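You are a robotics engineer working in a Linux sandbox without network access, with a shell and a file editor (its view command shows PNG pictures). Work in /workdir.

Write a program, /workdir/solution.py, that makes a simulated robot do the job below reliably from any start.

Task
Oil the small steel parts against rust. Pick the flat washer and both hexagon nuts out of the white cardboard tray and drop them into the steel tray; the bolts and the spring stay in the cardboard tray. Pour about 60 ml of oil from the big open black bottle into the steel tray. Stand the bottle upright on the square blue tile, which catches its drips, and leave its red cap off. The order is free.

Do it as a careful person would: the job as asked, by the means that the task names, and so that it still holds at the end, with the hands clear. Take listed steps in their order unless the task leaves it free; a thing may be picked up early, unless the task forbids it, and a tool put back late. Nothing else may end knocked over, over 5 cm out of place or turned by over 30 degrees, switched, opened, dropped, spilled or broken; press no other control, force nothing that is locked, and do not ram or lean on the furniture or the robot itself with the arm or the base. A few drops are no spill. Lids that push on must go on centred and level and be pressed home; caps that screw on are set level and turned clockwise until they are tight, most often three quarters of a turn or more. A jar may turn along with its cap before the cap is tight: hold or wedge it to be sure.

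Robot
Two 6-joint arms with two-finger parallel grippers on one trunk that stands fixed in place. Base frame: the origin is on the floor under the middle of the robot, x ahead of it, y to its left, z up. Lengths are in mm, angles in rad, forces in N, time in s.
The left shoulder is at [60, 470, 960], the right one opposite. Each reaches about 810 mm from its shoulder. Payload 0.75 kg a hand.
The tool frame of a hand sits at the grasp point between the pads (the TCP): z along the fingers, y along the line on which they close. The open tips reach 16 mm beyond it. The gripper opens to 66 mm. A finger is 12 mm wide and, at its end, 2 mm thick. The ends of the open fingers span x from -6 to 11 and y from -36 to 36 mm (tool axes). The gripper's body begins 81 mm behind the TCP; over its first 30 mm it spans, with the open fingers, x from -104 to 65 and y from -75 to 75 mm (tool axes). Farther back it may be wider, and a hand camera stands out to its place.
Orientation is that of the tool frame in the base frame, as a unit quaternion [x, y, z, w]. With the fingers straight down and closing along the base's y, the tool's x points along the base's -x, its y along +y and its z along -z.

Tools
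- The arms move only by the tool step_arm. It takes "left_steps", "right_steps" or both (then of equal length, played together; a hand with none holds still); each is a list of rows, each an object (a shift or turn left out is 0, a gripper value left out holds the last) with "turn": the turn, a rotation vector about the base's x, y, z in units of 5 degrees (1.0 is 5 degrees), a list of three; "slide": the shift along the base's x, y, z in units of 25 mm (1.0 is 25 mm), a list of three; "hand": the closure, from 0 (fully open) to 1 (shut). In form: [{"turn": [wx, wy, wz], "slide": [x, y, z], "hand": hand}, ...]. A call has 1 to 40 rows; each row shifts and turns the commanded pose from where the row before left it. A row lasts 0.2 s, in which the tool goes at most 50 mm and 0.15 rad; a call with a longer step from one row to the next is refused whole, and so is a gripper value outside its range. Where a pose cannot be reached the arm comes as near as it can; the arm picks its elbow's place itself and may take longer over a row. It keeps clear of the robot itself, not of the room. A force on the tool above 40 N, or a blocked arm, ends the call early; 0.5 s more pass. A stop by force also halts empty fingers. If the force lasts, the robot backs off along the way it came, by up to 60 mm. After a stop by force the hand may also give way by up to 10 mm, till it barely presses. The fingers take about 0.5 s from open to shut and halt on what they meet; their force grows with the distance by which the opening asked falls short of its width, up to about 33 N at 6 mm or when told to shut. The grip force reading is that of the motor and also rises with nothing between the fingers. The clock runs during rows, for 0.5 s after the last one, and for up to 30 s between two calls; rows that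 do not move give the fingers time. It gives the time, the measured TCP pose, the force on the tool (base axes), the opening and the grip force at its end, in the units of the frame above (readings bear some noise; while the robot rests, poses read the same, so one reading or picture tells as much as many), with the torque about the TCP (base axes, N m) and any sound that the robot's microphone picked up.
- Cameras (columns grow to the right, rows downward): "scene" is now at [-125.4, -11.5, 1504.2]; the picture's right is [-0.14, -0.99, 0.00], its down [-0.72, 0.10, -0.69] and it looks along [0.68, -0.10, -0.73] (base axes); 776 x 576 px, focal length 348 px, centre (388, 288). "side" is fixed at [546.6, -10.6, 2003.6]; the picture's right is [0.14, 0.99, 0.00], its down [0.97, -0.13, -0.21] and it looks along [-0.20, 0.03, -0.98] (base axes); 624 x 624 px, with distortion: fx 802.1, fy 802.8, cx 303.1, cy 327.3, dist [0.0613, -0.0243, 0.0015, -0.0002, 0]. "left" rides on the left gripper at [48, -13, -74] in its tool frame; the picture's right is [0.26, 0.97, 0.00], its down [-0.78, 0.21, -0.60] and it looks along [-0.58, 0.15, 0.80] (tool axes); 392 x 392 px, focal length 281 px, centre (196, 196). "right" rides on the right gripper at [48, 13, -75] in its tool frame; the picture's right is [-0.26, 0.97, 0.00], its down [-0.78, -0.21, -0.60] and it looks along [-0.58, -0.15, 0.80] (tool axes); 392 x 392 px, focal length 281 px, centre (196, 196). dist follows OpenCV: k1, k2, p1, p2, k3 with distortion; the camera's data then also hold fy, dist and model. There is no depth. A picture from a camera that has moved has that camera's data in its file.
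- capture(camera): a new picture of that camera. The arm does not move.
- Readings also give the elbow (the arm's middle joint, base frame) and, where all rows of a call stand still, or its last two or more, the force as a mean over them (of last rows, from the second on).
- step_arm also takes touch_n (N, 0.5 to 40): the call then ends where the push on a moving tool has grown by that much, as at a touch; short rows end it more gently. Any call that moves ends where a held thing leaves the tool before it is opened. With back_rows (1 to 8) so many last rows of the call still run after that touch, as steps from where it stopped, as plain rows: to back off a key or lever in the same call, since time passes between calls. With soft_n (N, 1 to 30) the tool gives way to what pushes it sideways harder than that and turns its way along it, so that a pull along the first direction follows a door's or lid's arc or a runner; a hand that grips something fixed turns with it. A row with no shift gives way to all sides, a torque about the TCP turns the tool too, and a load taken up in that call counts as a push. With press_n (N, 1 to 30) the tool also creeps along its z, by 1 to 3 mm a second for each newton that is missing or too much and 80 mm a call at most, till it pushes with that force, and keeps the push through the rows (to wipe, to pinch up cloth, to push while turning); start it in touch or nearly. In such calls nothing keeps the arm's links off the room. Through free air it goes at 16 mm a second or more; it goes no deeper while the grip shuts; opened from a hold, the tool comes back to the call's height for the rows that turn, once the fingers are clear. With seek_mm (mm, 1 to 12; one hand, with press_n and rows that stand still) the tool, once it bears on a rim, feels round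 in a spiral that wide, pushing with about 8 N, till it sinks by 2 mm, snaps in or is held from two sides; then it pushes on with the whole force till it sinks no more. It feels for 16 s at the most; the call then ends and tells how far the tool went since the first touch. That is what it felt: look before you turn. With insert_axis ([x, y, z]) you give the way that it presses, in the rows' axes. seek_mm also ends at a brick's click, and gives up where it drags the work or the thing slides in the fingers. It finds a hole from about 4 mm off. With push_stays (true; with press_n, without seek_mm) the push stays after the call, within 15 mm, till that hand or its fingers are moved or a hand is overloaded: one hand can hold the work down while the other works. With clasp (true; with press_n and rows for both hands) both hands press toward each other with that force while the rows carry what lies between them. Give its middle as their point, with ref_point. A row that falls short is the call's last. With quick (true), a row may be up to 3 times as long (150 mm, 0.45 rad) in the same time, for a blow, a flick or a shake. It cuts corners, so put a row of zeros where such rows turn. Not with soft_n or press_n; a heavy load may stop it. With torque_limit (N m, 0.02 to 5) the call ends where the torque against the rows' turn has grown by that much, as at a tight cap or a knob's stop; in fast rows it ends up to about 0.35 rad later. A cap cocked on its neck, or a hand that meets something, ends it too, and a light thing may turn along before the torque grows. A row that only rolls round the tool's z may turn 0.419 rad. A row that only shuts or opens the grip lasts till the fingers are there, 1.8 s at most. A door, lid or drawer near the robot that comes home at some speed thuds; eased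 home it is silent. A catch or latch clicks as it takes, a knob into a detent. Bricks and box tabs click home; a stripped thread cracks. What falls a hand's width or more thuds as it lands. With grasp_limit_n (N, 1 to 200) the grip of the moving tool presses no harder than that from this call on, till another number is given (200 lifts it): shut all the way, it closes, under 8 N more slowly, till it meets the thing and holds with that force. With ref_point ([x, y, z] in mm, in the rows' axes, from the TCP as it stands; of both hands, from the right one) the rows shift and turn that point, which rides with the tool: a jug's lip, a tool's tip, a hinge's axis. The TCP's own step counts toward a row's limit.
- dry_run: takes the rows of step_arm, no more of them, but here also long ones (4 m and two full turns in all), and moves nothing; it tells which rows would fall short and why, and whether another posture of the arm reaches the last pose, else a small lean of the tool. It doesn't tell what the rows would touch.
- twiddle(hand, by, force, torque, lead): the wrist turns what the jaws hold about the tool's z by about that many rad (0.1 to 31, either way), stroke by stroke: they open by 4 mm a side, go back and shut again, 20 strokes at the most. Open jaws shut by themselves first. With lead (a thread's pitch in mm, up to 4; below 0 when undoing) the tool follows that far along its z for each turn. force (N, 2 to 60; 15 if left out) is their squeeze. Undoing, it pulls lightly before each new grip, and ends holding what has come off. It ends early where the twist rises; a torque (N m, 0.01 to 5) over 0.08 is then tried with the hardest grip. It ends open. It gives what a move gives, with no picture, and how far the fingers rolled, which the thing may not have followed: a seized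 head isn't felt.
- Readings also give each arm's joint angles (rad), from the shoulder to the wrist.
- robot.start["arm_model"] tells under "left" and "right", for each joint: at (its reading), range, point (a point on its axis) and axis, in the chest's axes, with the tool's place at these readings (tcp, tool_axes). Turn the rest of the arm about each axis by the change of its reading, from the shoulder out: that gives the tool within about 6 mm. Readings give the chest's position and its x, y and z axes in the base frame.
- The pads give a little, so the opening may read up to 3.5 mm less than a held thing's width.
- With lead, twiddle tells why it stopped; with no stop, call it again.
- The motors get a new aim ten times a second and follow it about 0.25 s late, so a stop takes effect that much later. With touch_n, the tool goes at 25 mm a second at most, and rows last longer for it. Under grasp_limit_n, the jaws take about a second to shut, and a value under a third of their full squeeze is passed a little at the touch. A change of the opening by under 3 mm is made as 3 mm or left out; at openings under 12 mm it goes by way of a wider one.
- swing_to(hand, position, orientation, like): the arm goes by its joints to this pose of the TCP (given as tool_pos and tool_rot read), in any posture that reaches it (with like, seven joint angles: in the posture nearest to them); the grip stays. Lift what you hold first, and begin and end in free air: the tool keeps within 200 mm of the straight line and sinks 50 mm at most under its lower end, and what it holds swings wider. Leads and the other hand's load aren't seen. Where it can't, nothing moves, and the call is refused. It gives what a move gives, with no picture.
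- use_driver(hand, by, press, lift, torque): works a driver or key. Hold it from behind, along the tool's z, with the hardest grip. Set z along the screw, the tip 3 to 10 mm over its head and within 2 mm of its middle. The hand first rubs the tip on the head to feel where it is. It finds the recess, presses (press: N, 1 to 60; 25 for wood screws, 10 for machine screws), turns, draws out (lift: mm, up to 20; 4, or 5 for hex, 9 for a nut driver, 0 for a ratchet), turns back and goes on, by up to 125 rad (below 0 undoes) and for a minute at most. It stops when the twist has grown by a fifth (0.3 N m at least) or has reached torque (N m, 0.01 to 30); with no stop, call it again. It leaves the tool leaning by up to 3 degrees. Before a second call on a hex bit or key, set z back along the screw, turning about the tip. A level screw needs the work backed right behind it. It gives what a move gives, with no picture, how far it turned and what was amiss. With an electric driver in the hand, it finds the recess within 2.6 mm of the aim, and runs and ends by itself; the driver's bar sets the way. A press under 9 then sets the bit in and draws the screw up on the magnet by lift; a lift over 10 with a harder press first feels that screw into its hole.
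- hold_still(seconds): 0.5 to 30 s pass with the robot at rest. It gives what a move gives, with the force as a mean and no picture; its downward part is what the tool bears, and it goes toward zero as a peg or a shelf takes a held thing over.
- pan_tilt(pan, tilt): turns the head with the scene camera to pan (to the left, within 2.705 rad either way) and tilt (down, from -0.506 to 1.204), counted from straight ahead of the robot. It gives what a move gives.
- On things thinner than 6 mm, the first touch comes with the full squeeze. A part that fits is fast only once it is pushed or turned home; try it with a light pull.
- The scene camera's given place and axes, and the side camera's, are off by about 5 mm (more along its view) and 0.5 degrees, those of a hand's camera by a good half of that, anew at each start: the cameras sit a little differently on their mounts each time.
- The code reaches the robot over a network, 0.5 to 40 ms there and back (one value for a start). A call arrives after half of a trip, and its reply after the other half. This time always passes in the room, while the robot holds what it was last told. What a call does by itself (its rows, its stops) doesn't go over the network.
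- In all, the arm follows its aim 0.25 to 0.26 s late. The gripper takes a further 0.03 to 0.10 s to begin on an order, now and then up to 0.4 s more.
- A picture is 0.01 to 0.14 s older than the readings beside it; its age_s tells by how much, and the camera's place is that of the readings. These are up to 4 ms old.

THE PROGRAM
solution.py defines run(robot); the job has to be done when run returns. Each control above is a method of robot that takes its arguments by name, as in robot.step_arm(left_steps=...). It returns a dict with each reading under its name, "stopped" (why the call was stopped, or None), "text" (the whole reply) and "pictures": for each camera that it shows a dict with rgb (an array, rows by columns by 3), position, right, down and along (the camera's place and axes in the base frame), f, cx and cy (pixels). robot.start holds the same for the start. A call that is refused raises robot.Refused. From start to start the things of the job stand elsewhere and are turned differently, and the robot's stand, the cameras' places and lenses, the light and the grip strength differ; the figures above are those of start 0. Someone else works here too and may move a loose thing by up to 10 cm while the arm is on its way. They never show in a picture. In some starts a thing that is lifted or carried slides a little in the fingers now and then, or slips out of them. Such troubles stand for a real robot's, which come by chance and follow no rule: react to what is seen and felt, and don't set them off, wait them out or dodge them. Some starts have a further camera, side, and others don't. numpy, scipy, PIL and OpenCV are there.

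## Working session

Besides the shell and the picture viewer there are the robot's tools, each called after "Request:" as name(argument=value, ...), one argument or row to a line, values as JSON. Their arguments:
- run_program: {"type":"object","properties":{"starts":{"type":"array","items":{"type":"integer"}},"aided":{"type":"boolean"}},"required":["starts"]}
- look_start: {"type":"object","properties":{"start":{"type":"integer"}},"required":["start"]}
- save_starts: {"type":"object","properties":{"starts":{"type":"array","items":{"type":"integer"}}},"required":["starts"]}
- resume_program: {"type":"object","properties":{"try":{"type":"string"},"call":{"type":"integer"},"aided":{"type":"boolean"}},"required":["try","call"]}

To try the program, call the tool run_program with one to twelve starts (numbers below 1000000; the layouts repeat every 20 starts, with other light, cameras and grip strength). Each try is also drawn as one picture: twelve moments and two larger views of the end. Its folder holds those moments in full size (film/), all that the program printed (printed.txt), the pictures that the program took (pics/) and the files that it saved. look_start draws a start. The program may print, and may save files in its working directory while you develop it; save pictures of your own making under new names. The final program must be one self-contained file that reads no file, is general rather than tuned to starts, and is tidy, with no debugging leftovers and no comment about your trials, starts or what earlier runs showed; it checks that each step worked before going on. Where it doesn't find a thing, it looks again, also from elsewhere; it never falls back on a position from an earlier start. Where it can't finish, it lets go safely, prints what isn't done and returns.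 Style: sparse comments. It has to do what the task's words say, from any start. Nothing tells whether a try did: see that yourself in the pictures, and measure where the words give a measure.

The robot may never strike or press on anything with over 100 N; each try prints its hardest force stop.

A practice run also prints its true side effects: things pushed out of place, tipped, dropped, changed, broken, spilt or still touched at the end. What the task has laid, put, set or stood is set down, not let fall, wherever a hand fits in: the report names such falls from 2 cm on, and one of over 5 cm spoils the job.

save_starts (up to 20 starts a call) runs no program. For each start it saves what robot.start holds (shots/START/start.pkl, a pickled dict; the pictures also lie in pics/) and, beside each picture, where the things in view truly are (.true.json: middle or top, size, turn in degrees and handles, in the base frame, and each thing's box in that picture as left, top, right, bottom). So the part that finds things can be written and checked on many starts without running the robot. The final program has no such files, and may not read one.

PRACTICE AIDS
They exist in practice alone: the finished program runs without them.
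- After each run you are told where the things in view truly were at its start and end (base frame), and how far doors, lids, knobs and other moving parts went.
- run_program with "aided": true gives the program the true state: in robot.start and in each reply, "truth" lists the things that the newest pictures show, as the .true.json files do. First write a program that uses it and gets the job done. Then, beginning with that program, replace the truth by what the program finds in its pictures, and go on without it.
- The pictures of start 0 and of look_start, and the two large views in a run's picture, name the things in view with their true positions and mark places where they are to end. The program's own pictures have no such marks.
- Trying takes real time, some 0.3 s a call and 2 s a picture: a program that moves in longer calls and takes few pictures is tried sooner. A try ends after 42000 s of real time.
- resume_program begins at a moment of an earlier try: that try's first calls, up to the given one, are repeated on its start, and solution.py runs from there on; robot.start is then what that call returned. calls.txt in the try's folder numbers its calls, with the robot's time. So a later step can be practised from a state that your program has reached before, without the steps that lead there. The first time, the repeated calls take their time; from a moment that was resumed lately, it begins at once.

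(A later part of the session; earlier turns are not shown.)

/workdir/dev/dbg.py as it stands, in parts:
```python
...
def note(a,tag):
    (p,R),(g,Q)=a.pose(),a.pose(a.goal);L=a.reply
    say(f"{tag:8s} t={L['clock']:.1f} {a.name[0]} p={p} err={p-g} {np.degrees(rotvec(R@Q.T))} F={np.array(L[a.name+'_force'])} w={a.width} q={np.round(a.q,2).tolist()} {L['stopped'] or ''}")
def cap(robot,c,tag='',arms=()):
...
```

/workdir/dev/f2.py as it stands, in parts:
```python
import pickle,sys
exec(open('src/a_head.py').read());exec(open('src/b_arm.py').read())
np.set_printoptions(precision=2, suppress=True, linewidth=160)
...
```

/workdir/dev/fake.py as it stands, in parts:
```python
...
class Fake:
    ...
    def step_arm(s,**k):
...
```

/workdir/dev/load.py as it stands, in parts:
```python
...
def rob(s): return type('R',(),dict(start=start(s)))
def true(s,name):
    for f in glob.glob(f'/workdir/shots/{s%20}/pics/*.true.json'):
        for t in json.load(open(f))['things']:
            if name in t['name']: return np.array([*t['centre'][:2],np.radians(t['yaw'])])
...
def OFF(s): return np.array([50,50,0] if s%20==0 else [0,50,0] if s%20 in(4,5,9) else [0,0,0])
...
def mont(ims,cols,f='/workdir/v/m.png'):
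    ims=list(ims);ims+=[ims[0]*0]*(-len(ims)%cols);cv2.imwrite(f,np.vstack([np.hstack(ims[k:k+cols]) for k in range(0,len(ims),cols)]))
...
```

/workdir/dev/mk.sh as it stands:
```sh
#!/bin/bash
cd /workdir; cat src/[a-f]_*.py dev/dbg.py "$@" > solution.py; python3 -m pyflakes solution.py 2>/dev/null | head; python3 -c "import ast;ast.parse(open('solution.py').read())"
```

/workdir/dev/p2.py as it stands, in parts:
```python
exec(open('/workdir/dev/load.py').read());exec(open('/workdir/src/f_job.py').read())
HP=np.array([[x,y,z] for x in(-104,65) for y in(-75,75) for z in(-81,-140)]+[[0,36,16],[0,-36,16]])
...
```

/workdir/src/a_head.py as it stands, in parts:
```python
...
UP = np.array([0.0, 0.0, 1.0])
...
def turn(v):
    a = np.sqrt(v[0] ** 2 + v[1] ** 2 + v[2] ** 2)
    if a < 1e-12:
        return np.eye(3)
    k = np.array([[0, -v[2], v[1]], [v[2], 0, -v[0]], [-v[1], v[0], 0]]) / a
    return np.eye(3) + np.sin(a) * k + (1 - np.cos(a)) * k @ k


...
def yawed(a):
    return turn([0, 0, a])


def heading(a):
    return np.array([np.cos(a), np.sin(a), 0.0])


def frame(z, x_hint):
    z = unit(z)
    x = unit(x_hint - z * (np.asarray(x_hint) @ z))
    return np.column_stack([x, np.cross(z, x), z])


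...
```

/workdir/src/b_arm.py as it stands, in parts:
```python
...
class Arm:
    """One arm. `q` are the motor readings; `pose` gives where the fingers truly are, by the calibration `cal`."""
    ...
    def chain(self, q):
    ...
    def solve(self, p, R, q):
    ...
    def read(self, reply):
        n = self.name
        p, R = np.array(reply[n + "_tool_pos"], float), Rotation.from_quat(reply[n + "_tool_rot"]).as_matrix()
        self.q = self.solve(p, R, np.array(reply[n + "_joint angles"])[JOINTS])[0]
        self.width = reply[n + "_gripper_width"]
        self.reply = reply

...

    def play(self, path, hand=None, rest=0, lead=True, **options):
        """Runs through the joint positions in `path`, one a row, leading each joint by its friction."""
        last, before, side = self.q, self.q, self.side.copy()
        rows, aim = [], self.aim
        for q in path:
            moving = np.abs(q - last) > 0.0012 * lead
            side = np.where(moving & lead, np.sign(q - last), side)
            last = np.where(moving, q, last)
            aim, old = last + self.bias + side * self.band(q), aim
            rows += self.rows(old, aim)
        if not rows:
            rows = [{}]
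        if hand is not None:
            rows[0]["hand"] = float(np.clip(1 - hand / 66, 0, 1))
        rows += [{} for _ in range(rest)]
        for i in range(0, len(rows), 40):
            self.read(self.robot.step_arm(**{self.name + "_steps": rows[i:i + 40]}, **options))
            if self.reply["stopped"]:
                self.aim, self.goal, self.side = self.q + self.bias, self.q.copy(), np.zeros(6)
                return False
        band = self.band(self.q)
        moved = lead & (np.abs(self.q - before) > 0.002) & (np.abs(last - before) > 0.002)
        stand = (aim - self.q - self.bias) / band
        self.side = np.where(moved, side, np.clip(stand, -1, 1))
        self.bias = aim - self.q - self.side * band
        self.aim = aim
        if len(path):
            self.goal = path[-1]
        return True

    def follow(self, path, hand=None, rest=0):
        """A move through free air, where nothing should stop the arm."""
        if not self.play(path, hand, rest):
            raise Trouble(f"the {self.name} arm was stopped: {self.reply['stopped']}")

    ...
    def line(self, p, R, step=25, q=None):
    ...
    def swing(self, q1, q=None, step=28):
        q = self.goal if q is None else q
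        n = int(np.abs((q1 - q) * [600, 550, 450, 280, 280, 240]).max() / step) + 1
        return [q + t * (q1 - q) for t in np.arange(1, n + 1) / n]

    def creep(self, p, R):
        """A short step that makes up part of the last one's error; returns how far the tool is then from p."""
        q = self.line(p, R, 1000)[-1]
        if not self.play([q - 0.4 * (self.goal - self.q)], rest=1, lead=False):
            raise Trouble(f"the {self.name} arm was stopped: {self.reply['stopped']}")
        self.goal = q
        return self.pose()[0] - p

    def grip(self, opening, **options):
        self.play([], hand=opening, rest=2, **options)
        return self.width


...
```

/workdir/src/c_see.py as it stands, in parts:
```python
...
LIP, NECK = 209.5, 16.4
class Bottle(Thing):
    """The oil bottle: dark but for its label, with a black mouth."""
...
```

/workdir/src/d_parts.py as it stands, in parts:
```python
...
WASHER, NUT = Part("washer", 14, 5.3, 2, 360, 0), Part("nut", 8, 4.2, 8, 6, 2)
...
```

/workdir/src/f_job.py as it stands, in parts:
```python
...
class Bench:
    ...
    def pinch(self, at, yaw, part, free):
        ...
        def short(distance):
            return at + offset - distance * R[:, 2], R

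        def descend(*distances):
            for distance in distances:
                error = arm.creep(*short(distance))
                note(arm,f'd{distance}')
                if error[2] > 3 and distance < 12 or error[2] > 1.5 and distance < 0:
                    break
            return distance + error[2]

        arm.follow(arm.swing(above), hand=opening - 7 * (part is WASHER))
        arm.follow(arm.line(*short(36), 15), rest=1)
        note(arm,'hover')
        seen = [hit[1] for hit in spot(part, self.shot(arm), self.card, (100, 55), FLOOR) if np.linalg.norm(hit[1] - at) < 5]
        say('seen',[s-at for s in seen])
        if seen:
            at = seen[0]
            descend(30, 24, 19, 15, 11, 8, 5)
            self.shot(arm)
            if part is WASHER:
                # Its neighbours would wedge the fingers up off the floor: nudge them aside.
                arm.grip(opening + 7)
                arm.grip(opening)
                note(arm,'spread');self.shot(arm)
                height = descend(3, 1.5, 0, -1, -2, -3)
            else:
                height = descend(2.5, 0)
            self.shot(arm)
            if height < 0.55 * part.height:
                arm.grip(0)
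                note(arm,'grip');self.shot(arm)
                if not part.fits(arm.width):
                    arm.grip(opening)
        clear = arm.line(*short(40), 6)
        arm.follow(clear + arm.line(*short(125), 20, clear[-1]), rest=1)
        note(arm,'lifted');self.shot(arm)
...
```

View /workdir/v/m.png

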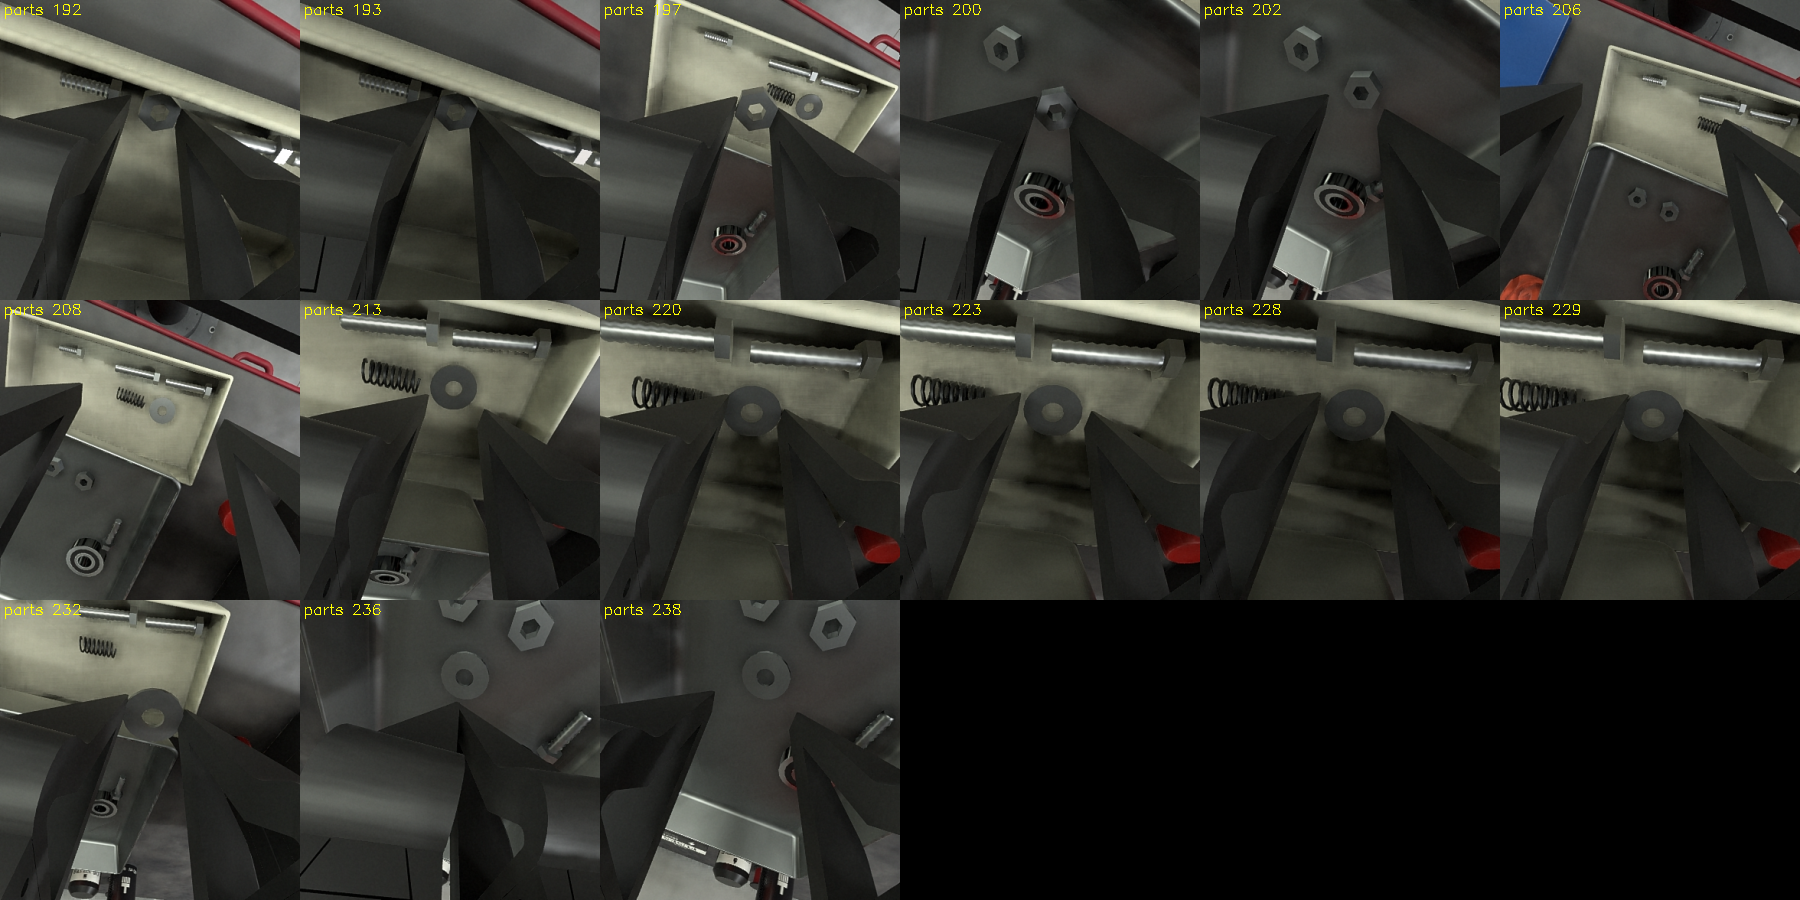

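```bash
cd /workdir; python3 - <<'E'
s=open('src/b_arm.py').read()
a=s.index('    def play');b=s.index('    def follow')
s=s[:a]+'''    def play(self, path, hand=None, rest=0, lead=2.0, **options):
        """Runs through the joint positions in `path`, one a row, leading each joint by its friction, `lead` bands a row at most."""
        last, before, side = self.q, self.q, self.side.copy()
        rows, aim = [], self.aim
        for q in path:
            moving = np.abs(q - last) > 0.0012
            side = np.clip(side + moving * lead * np.sign(q - last), -1, 1)
            last = np.where(moving, q, last)
            aim, old = last + self.bias + side * self.band(q), aim
            rows += self.rows(old, aim)
        if not rows:
            rows = [{}]
        if hand is not None:
            rows[0]["hand"] = float(np.clip(1 - hand / 66, 0, 1))
        rows += [{} for _ in range(rest)]
        for i in range(0, len(rows), 40):
            self.read(self.robot.step_arm(**{self.name + "_steps": rows[i:i + 40]}, **options))
            if self.reply["stopped"]:
                self.aim, self.goal, self.side = self.q + self.bias, self.q.copy(), np.zeros(6)
                return False
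        band = self.band(self.q)
        moved = (np.abs(self.q - before) > 0.002) & (np.abs(last - before) > 0.002)
        stand = (aim - self.q - self.bias) / band
        self.side = np.where(moved & (np.abs(side) == 1), side, np.clip(stand, -1, 1))
        self.bias = aim - self.q - self.side * band
        self.aim = aim
        if len(path):
            self.goal = path[-1]
        return True

'''+s[b:]
s=s.replace("rest=1, lead=False):","rest=1, lead=0.4):")
s=s.replace('''    def grip(self''','''    def support(self):
        """The upward force on the tool by the elbow's torque, whose friction is steady while the tool sinks."""
        p, _, points, axes = self.chain(self.q)
        lever = np.cross(axes[2], p - points[2])
        return (lever @ self.reply[self.name + "_force"] + 1000 * axes[2] @ self.reply[self.name + "_torque"]) / lever[2]

    def grip(self''')
open('src/b_arm.py','w').write(s)
s=open('src/f_job.py').read()
a=s.index('        def descend');b=s.index('        arm.follow(arm.swing(above)')
s=s[:a]+'''        def descend(distances, limit):
            """Sinks through these distances from the pinch until something bears the fingers; returns the height left."""
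            for distance in distances:
                for _ in range(3):
                    late = arm.creep(*short(distance))[2]
                    note(arm,f'd{distance}')
                    forces.append(arm.support())
                    if forces[-1] > limit:
                        return distance + late
                    if late < 1.5:
                        break
            return distance + late

'''+s[b:]
s=s.replace("descend(30, 24, 19, 15, 11, 8, 5)","forces = []\n            descend((30, 24, 19, 15), 25)\n            limit = max(forces) + 4\n            height = descend((11, 8, 5), limit)")
s=s.replace("descend(3, 1.5, 0, -1, -2, -3)","descend((3, 1.5, 0, -1, -2, -3), limit)").replace("            else:\n                height = descend(2.5, 0)","            elif height < 7:\n                height = descend((2.5, 0), limit)")
s=s.replace("            if part is WASHER:","            if part is WASHER and height < 7:")
open('src/f_job.py','w').write(s)
s=open('dev/dbg.py').read()
s=s.replace("w={a.width} q=","S={a.support():.1f} w={a.width} q=")
open('dev/dbg.py','w').write(s)
E
python3 - <<'E'
exec(open('/workdir/dev/load.py').read())
for s in range(20):
    b=true(s,'motor oil')-OFF(s);t=true(s,'wall tile')-OFF(s)
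    print(s,OFF(s)[:2],'bottle',b[:2],round(np.degrees(b[2])%180),'tile',t[:2],round(np.degrees(t[2])%90),'dist',round(np.linalg.norm((b-t)[:2])))
E
```

```text
0 [50 50] bottle [ 493. -135.] 32 tile [ 317. -174.] 12 dist 180
1 [0 0] bottle [ 500. -184.] 161 tile [ 332. -167.] 78 dist 169
2 [0 0] bottle [ 479. -160.] 41 tile [ 306. -177.] 3 dist 174
3 [0 0] bottle [ 511. -106.] 108 tile [ 346. -198.] 79 dist 189
4 [ 0 50] bottle [ 537. -199.] 149 tile [ 327. -211.] 4 dist 210
5 [ 0 50] bottle [ 493. -120.] 94 tile [ 313. -178.] 76 dist 189
6 [0 0] bottle [ 541. -194.] 76 tile [ 322. -220.] 17 dist 221
7 [0 0] bottle [ 550. -181.] 113 tile [ 325. -144.] 73 dist 228
8 [0 0] bottle [ 513. -154.] 108 tile [ 353. -182.] 1 dist 162
9 [ 0 50] bottle [ 503. -115.] 168 tile [ 317. -207.] 10 dist 208
10 [0 0] bottle [ 492. -115.] 106 tile [ 319. -251.] 89 dist 220
11 [0 0] bottle [499. -82.] 159 tile [ 325. -182.] 87 dist 201
12 [0 0] bottle [ 600. -166.] 147 tile [ 315. -234.] 85 dist 293
13 [0 0] bottle [ 577. -185.] 148 tile [ 321. -158.] 51 dist 257
14 [0 0] bottle [ 575. -184.] 13 tile [ 347. -263.] 79 dist 241
15 [0 0] bottle [ 482. -209.] 1 tile [ 330. -130.] 0 dist 171
16 [0 0] bottle [ 529. -217.] 175 tile [ 324. -226.] 76 dist 205
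17 [0 0] bottle [ 505. -162.] 82 tile [ 346. -199.] 6 dist 163
18 [0 0] bottle [ 522. -114.] 71 tile [ 319. -151.] 84 dist 206
19 [0 0] bottle [ 523. -176.] 142 tile [ 318. -203.] 67 dist 207
```

```bash
cd /workdir; ls runs/008_start2 runs/009* runs/010* | head -30; python3 - <<'E'
exec(open('/workdir/dev/load.py').read())
L=pickle.load(open('/workdir/runs/008_start2/log.pkl','rb'))
ims=[]
for tag,c,r,arms in L:
    if c=='left' and (tag in('w','back') or int(tag[1:])>=90 and int(tag[1:])<=116):
        m=np.uint8(r['pictures']['left']['rgb'])[...,::-1].copy();cv2.putText(m,f"{tag} {r.get('clock',0)} {arms[1][3]}",(3,14),0,.5,(0,255,255));ims.append(m)
mont(ims,4)
E
```

```text
runs/008_start2:
calls.txt
film
film.png
log.pkl
out.txt
pics
printed.txt
solution.py

runs/009_start2:
calls.txt
film
film.png
log.pkl
out.txt
pics
printed.txt
solution.pyls: cannot access 'runs/010*': No such file or directory
```

View /workdir/v/m.png

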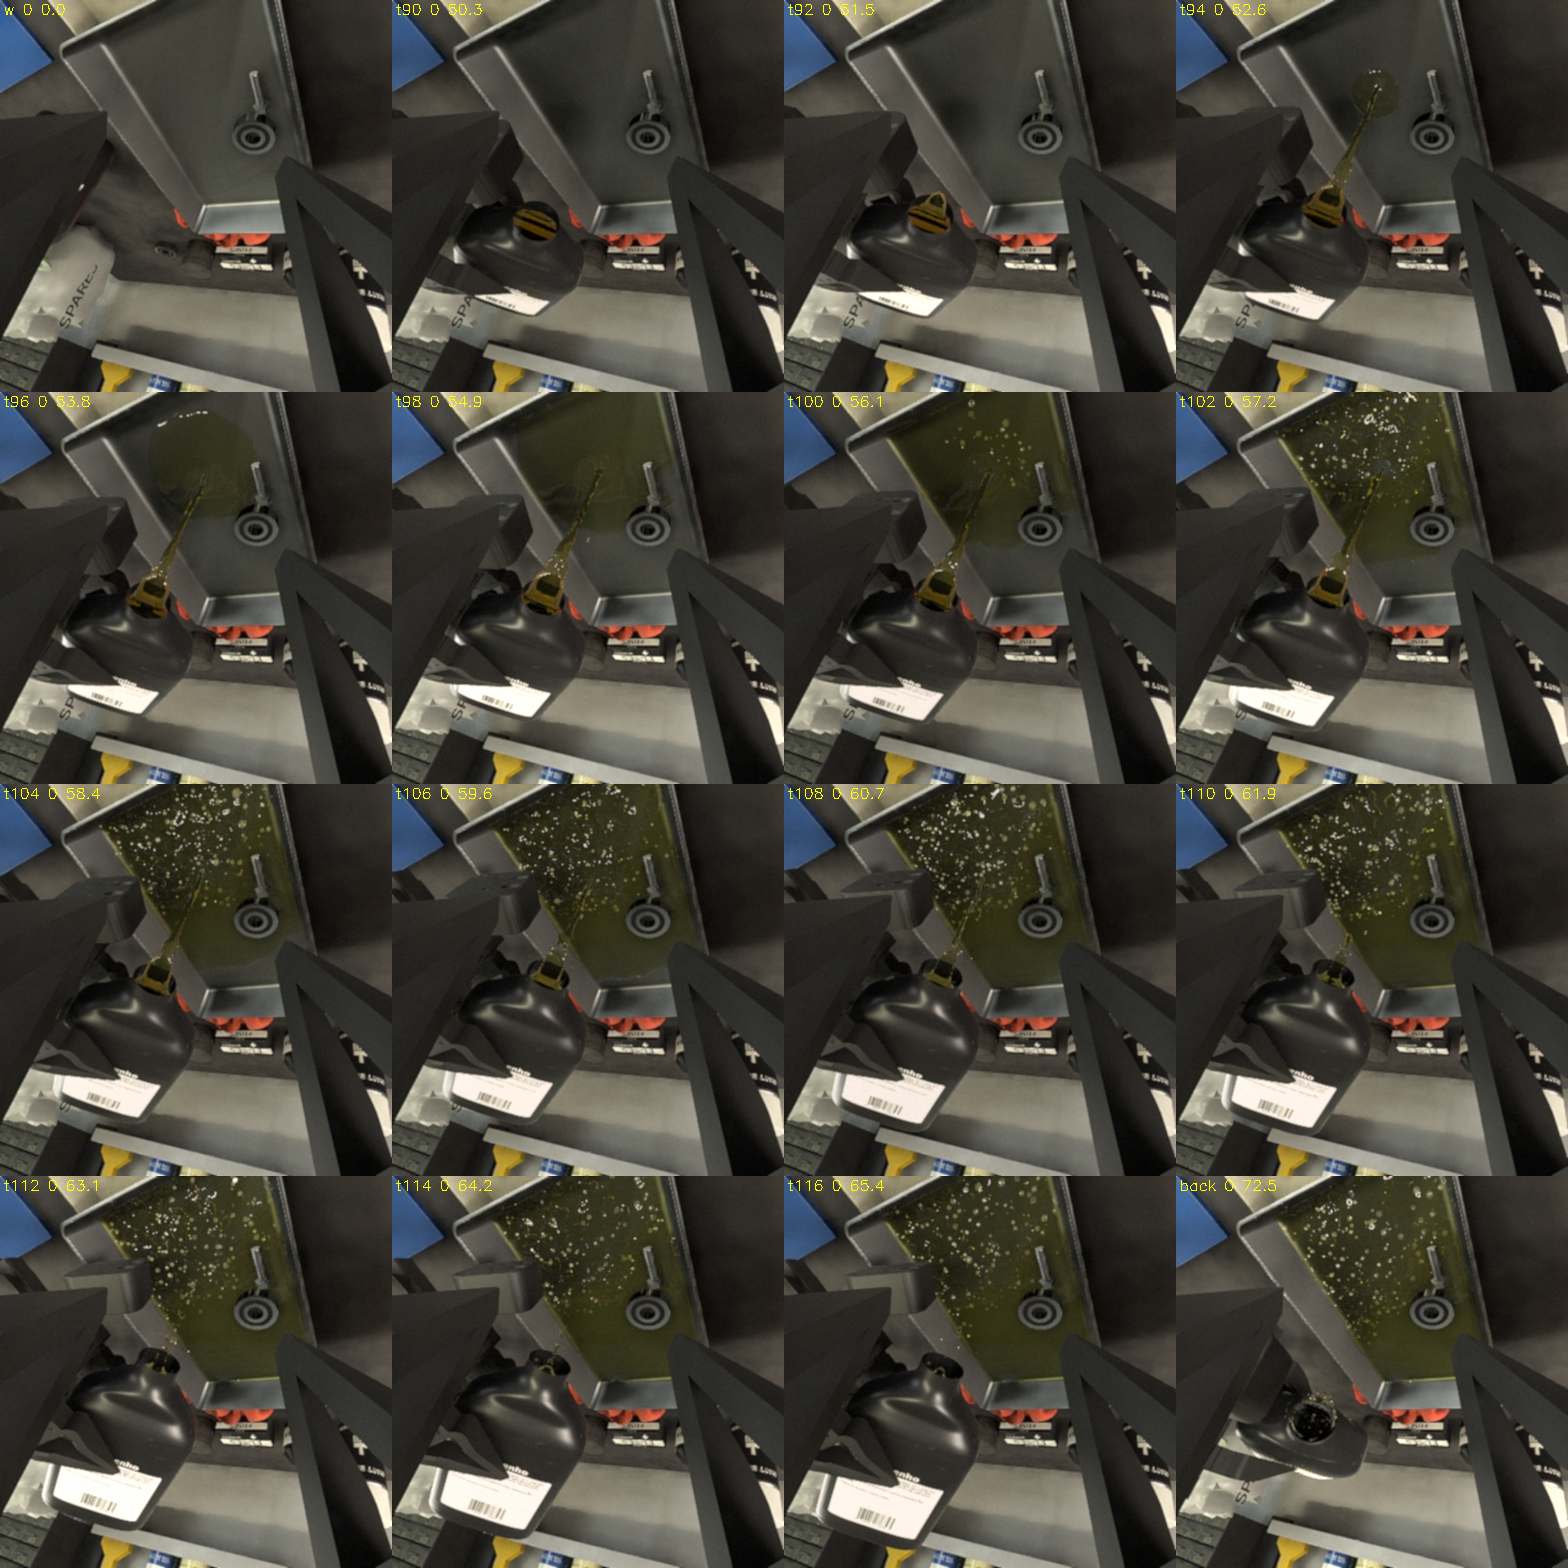

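```bash
cd /workdir; cat > dev/k1.py <<'E'
exec(open('/workdir/dev/load.py').read())
a=Arm(rob(3),'right');D=np.radians
def slant(h,al): return frame(np.cos(al)*heading(h)-np.sin(al)*UP,-UP)
def ik(p,R):
    for seed in([.6,0,1.5,0,.6,0],[.6,0,1.5,1.3,1,-1.3],[.6,0,1.5,-1.3,1,1.3]):
        Rr=R;q,e=a.solve(p,R,np.array(seed,float))
        if e<.3 and q[4]>0: return q
def show(name,pts,al,hs,z,back=0):
    print(name,'alpha',al,'   h:',hs)
    for xy in pts:
        row=[]
        for h in hs:
            R=slant(D(h),D(al));q=ik(np.r_[xy,z]-back*heading(D(h)),R)
            row.append('      --      ' if q is None else f'{q[2]:4.1f}{q[3]:5.1f}{q[4]:5.2f}')
        print(xy,'|'.join(row))
B=[(480,-210),(500,-80),(600,-166),(543,-85)];Tl=[(306,-177),(347,-263),(367,-124),(330,-130)]
for al in(35,45):
    show('neck pick',B,al,[-10,10,30,50,70],1112)
    show('neck pick back',B,al,[-10,10,30,50,70],1112,70)
    show('neck place',Tl,al,[-50,-20,10,40,70,100,130],1120)
for al in(35,45):
    show('side',Tl,al,[0,15,30,45,60,75,90],1030)
    show('side back',Tl,al,[0,15,30,45,60,75,90],1030,90)
E
python3 dev/k1.py
```

```text
neck pick alpha 35    h: [-10, 10, 30, 50, 70]
(480, -210)  1.6 -0.9 1.07| 1.7 -0.7 0.71| 1.8 -0.1 0.49| 1.7  0.7 0.65| 1.6  0.9 1.00
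(500, -80)  0.9 -0.9 1.32| 1.2 -0.8 0.93| 1.4 -0.4 0.63| 1.4  0.3 0.60| 1.2  0.7 0.88
(600, -166)  0.9 -0.8 1.13| 1.1 -0.5 0.78| 1.2  0.0 0.62| 1.1  0.6 0.79| 0.9  0.8 1.15
(543, -85)  0.7 -0.8 1.32| 1.1 -0.7 0.92| 1.2 -0.3 0.65| 1.2  0.4 0.68| 1.0  0.7 0.97
neck pick back alpha 35    h: [-10, 10, 30, 50, 70]
(480, -210)  1.7 -1.0 1.19| 1.9 -0.8 0.79| 2.0 -0.1 0.49| 1.9  0.8 0.72| 1.7  0.9 1.12
(500, -80)  1.1 -0.9 1.38| 1.5 -0.9 0.96| 1.7 -0.5 0.59| 1.7  0.4 0.55| 1.5  0.8 0.90
(600, -166)  1.2 -0.9 1.14| 1.5 -0.7 0.73| 1.6  0.0 0.52| 1.5  0.7 0.76| 1.1  0.9 1.17
(543, -85)  1.0 -0.9 1.34| 1.4 -0.8 0.91| 1.6 -0.4 0.57| 1.5  0.5 0.60| 1.3  0.8 0.97
neck place alpha 35    h: [-50, -20, 10, 40, 70, 100, 130]
(306, -177)  1.3 -0.9 2.02| 1.6 -1.0 1.60| 1.9 -0.9 1.12| 2.1 -0.4 0.61| 2.1  0.7 0.76| 1.9  1.0 1.29| 1.5  0.9 1.74
(347, -263)  1.6 -0.9 1.83| 1.9 -1.0 1.41| 2.1 -0.8 0.90| 2.2  0.2 0.59| 2.1  0.9 1.06| 1.8  1.0 1.54| 1.5  0.9 1.94
(367, -124)  0.8 -1.0 2.07| 1.3 -1.0 1.55| 1.7 -0.9 1.03| 1.9 -0.4 0.55| 1.8  0.7 0.73| 1.6  0.9 1.26| 1.1  1.0 1.78
(330, -130)  0.9 -0.9 2.08| 1.4 -1.0 1.60| 1.8 -0.9 1.10| 1.9 -0.5 0.59| 1.9  0.7 0.69| 1.7  1.0 1.22| 1.3  1.0 1.71
neck pick alpha 45    h: [-10, 10, 30, 50, 70]
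(480, -210)  1.4 -0.7 1.17| 1.6 -0.5 0.90| 1.6 -0.0 0.76| 1.6  0.4 0.86| 1.5  0.7 1.12
(500, -80)  0.6 -0.7 1.48| 1.0 -0.5 1.13| 1.2 -0.2 0.91| 1.2  0.2 0.89| 1.0  0.5 1.08
(600, -166)  0.6 -0.6 1.36| 0.9 -0.3 1.05| 1.0  0.0 0.95| 0.9  0.4 1.07| 0.5  0.6 1.39
(543, -85)       --      | 0.8 -0.5 1.16| 1.0 -0.2 0.96| 1.0  0.2 0.98| 0.8  0.5 1.21
neck pick back alpha 45    h: [-10, 10, 30, 50, 70]
(480, -210)  1.6 -0.7 1.25| 1.8 -0.6 0.93| 1.9 -0.1 0.75| 1.8  0.5 0.88| 1.6  0.7 1.19
(500, -80)  0.9 -0.7 1.48| 1.3 -0.6 1.10| 1.5 -0.3 0.83| 1.5  0.2 0.81| 1.3  0.6 1.05
(600, -166)  1.0 -0.7 1.28| 1.3 -0.4 0.95| 1.4  0.0 0.81| 1.3  0.5 0.96| 1.0  0.7 1.31
(543, -85)  0.8 -0.7 1.48| 1.2 -0.6 1.08| 1.4 -0.2 0.84| 1.4  0.3 0.86| 1.2  0.6 1.13
neck place alpha 45    h: [-50, -20, 10, 40, 70, 100, 130]
(306, -177)  1.2 -0.7 1.98| 1.6 -0.8 1.59| 1.8 -0.7 1.18| 1.9 -0.3 0.82| 1.9  0.5 0.92| 1.7  0.8 1.32| 1.5  0.8 1.73
(347, -263)  1.5 -0.8 1.80| 1.8 -0.8 1.42| 2.0 -0.6 1.02| 2.0  0.1 0.82| 1.9  0.7 1.13| 1.7  0.8 1.53| 1.4  0.7 1.90
(367, -124)  0.7 -0.8 2.07| 1.2 -0.8 1.58| 1.6 -0.7 1.13| 1.7 -0.2 0.80| 1.7  0.5 0.91| 1.4  0.7 1.33| 1.0  0.8 1.79
(330, -130)  0.9 -0.8 2.06| 1.3 -0.8 1.62| 1.6 -0.7 1.18| 1.8 -0.3 0.81| 1.8  0.4 0.88| 1.6  0.7 1.28| 1.2  0.8 1.72
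side alpha 35    h: [0, 15, 30, 45, 60, 75, 90]
(306, -177)  2.1 -1.1 1.12| 2.2 -1.1 0.86| 2.3 -1.1 0.55| 2.3 -0.5 0.25| 2.3  0.8 0.34| 2.3  1.1 0.66| 2.2  1.1 0.95
(347, -263)  2.3 -1.1 0.91| 2.4 -1.0 0.60| 2.4 -0.6 0.29| 2.4  0.8 0.35| 2.4  1.1 0.68| 2.3  1.1 0.97| 2.1  1.0 1.22
(367, -124)  1.8 -1.1 1.05| 2.0 -1.1 0.77| 2.1 -1.0 0.47| 2.1 -0.4 0.21| 2.1  0.9 0.34| 2.0  1.1 0.63| 1.9  1.1 0.93
(330, -130)  1.9 -1.1 1.12| 2.0 -1.1 0.84| 2.1 -1.1 0.54| 2.2 -0.6 0.25| 2.2  0.8 0.28| 2.1  1.1 0.58| 2.0  1.1 0.88
side back alpha 35    h: [0, 15, 30, 45, 60, 75, 90]
(306, -177)  2.1 -1.0 1.36| 2.3 -1.1 1.13| 2.5 -1.0 0.83| 2.6 -0.5 0.42| 2.6  0.8 0.55| 2.4  1.1 0.94| 2.3  1.0 1.21
(347, -263)  2.4 -1.0 1.23| 2.5 -1.0 0.96| 2.6 -0.6 0.53| 2.6  0.8 0.63| 2.5  1.0 1.03| 2.3  1.0 1.27| 2.1  0.9 1.46
(367, -124)  1.9 -1.0 1.23| 2.1 -1.1 0.96| 2.3 -1.1 0.61| 2.4 -0.4 0.25| 2.3  1.0 0.44| 2.2  1.1 0.81| 2.0  1.1 1.11
(330, -130)  2.0 -1.0 1.31| 2.2 -1.1 1.06| 2.4 -1.1 0.74| 2.4 -0.7 0.35| 2.4  0.8 0.39| 2.3  1.1 0.78| 2.2  1.1 1.09
side alpha 45    h: [0, 15, 30, 45, 60, 75, 90]
(306, -177)  2.0 -0.8 1.11| 2.1 -0.8 0.88| 2.2 -0.6 0.65| 2.2 -0.2 0.49| 2.2  0.4 0.53| 2.2  0.7 0.72| 2.1  0.8 0.96
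(347, -263)  2.2 -0.8 0.92| 2.3 -0.7 0.69| 2.3 -0.2 0.52| 2.3  0.4 0.54| 2.2  0.7 0.74| 2.2  0.8 0.97| 2.1  0.8 1.19
(367, -124)  1.7 -0.8 1.07| 1.8 -0.8 0.83| 1.9 -0.6 0.61| 2.0 -0.1 0.48| 1.9  0.4 0.53| 1.9  0.7 0.73| 1.8  0.8 0.96
(330, -130)  1.8 -0.8 1.11| 1.9 -0.8 0.88| 2.0 -0.6 0.65| 2.1 -0.3 0.49| 2.1  0.3 0.50| 2.0  0.7 0.68| 1.9  0.8 0.91
side back alpha 45    h: [0, 15, 30, 45, 60, 75, 90]
(306, -177)  2.1 -0.8 1.31| 2.2 -0.8 1.10| 2.4 -0.7 0.85| 2.4 -0.3 0.61| 2.4  0.5 0.68| 2.3  0.8 0.94| 2.2  0.8 1.18
(347, -263)  2.3 -0.8 1.18| 2.4 -0.7 0.95| 2.5 -0.3 0.69| 2.5  0.5 0.74| 2.4  0.8 1.01| 2.3  0.8 1.23| 2.1  0.8 1.40
(367, -124)  1.8 -0.8 1.21| 2.0 -0.8 0.96| 2.2 -0.7 0.69| 2.2 -0.2 0.49| 2.2  0.5 0.58| 2.1  0.8 0.84| 1.9  0.8 1.10
(330, -130)  1.9 -0.8 1.28| 2.1 -0.8 1.05| 2.2 -0.7 0.78| 2.3 -0.3 0.54| 2.3  0.4 0.57| 2.2  0.8 0.82| 2.1  0.8 1.08
```

```bash
cd /workdir; cat > dev/k2.py <<'E'
exec(open('/workdir/dev/load.py').read())
a=Arm(rob(3),'right');D=np.radians
def slant(h,al): return frame(np.cos(al)*heading(h)-np.sin(al)*UP,-UP)
bot=np.vstack(Bottle().parts)
box=np.array(list(itertools.product((-104,65),(-75,75),(-81,-111))))
def pose(lip,H,al,th):
    RB=turn(-th*heading(H))@yawed(H);Rt=slant(0,al);g=np.array([-6,0,112.])
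    pts=np.vstack([bot,g+box@Rt.T])@RB.T
    foot=np.r_[(lip-RB@[0,NECK,LIP])[:2],996+14-pts[:,2].min()]
    return foot+RB@g,RB@Rt,(foot+RB@[0,NECK,LIP])[2]
for al in(30,35,40):
 for H in(15,30,45):
  for off in([0,0,0],[50,50,0]):
    lip=np.array([445,65,0.])+off;tile=np.array([330,-190,918.])+off
    R=slant(D(H),D(al));q=a.solve(tile+[0,0,112],R,np.array([.6,0,1.5,-.5,.6,.5]))[0];Q=[q];a.goal=q
    try:
        Q+=a.line(tile+[0,0,210],R,20,Q[-1]);Z=[]
        for th in(15,30,45,60,75,90,100,110,120):
            t=min(th/50,1);p,R,z=pose(lip*t+(1-t)*tile,D(H),D(al),D(th));Q+=a.line(p,R,20,Q[-1]);Z.append(round(z))
            if th==90:q90=Q[-1]
        r='ok'
    except Trouble as e: r=f'fail {th}'
    Q=np.array(Q);print(al,H,off[0],r,'min el',Q[:,2].min().round(2),'q6',Q[:,4].min().round(2),Q[:,4].max().round(2),'q90',q90,Z[3:])
E
python3 dev/k2.py
```

```text
30 15 0 ok min el 0.99 q6 0.78 1.44 q90 [ 1.16  0.71  1.07 -1.6   1.43  0.21] [1121, 1096, 1069, 1076, 1082, 1085]
30 15 50 fail 60 min el 0.36 q6 0.72 1.37 q90 [ 1.16  0.71  1.07 -1.6   1.43  0.21] []
30 30 0 ok min el 1.22 q6 0.44 1.16 q90 [ 1.1   0.59  1.29 -1.72  1.12  0.34] [1121, 1096, 1069, 1076, 1082, 1085]
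30 30 50 ok min el 0.61 q6 0.39 1.07 q90 [ 1.06  0.89  0.73 -1.6   1.06  0.06] [1121, 1096, 1069, 1076, 1082, 1085]
30 45 0 fail 120 min el 2.4 q6 0.08 0.08 q90 [ 1.06  0.89  0.73 -1.6   1.06  0.06] [1121, 1096, 1069, 1076, 1082, 1085]
30 45 50 fail 120 min el 2.17 q6 0.06 0.06 q90 [ 1.06  0.89  0.73 -1.6   1.06  0.06] [1121, 1096, 1069, 1076, 1082, 1085]
35 15 0 ok min el 0.85 q6 0.77 1.53 q90 [ 1.17  0.79  0.92 -1.58  1.52  0.14] [1121, 1094, 1069, 1077, 1083, 1086]
35 15 50 fail 45 min el 1.04 q6 0.72 1.25 q90 [ 1.17  0.79  0.92 -1.58  1.52  0.14] []
35 30 0 ok min el 1.1 q6 0.46 1.25 q90 [ 1.11  0.65  1.18 -1.67  1.21  0.28] [1121, 1094, 1069, 1077, 1083, 1086]
35 30 50 fail 60 min el 0.58 q6 0.42 1.14 q90 [ 1.11  0.65  1.18 -1.67  1.21  0.28] []
35 45 0 ok min el 1.23 q6 0.21 0.99 q90 [ 1.04  0.57  1.32 -1.84  0.91  0.42] [1121, 1094, 1069, 1077, 1083, 1086]
35 45 50 ok min el 0.62 q6 0.2 0.85 q90 [ 1.01  0.86  0.79 -1.65  0.83  0.11] [1121, 1094, 1069, 1077, 1083, 1086]
40 15 0 ok min el 0.63 q6 0.78 1.61 q90 [ 1.17  0.89  0.75 -1.57  1.6   0.06] [1121, 1091, 1069, 1077, 1083, 1088]
40 15 50 fail 45 min el 0.89 q6 0.75 1.37 q90 [ 1.17  0.89  0.75 -1.57  1.6   0.06] []
40 30 0 ok min el 0.96 q6 0.51 1.33 q90 [ 1.12  0.72  1.06 -1.63  1.3   0.22] [1121, 1091, 1069, 1077, 1083, 1088]
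40 30 50 fail 45 min el 1.08 q6 0.49 1.07 q90 [ 1.12  0.72  1.06 -1.63  1.3   0.22] []
40 45 0 ok min el 1.12 q6 0.35 1.08 q90 [ 1.06  0.62  1.24 -1.76  1.    0.34] [1121, 1091, 1069, 1077, 1083, 1088]
40 45 50 fail 60 min el 0.57 q6 0.34 0.99 q90 [ 1.06  0.62  1.24 -1.76  1.    0.34] []
```

```bash
cd /workdir; python3 - <<'E'
exec(open('/workdir/dev/load.py').read())
b=Bottle();g=np.stack(np.meshgrid(np.arange(-58,58,1.),np.arange(-28,28,.5),np.arange(0,210,1.)),-1).reshape(-1,3)+.25
rings=[(50, 23, 12, 0), (58, 25.3, 16, 5), (58, 25.3, 16, 142.5), (53, 24.7, 15, 152.5), (27.5, 19.3, 13, 183.5), (18, 18, 17, 191),(16.4,16.4,16.4,193),(16.4,16.4,16.4,210)]
r=np.array(rings);A,B,C=(np.interp(g[:,2],r[:,3],r[:,k])-1.5 for k in range(3))
q=np.abs(g[:,:2])-np.column_stack([A-C,B-C]);ins=(np.linalg.norm(np.maximum(q,0),axis=1)<C)&(g[:,2]>1.5);P=g[ins];print(len(P)*.5e-3)
for phi in(90,60,45,0):
  d=heading(np.radians(phi));row=[]
  for th in list(range(60,84,4))+list(range(84,126,2)):
    t=np.radians(th);up=np.cos(t)*UP-np.sin(t)*d
    lvl=max((d*14.9+[0,0,z])@up for z in(193,209.5));row.append(f'{th}:{(P@up<lvl).sum()*.5e-3:.0f}')
  print(phi,' '.join(row))
E
```

```text
902.948
90 60:860 64:840 68:811 72:768 76:697 80:567 84:400 86:317 88:234 90:151 92:85 94:35 96:17 98:8 100:3 102:1 104:1 106:1 108:1 110:1 112:1 114:1 116:1 118:1 120:1 122:2 124:2
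60 60:842 64:817 68:782 72:731 76:650 80:538 84:406 86:337 88:272 90:212 92:167 94:127 96:93 98:67 100:48 102:35 104:26 106:20 108:15 110:11 112:9 114:7 116:5 118:4 120:3 122:2 124:2
45 60:826 64:796 68:756 72:697 76:614 80:515 84:414 86:364 88:314 90:262 92:222 94:183 96:146 98:114 100:87 102:66 104:51 106:40 108:32 110:25 112:20 114:16 116:12 118:10 120:8 122:6 124:5
0 60:796 64:761 68:713 72:646 76:569 80:495 84:422 86:386 88:351 90:317 92:285 94:255 96:224 98:193 100:162 102:132 104:106 106:86 108:71 110:59 112:49 114:40 116:33 118:27 120:22 122:18 124:14
```

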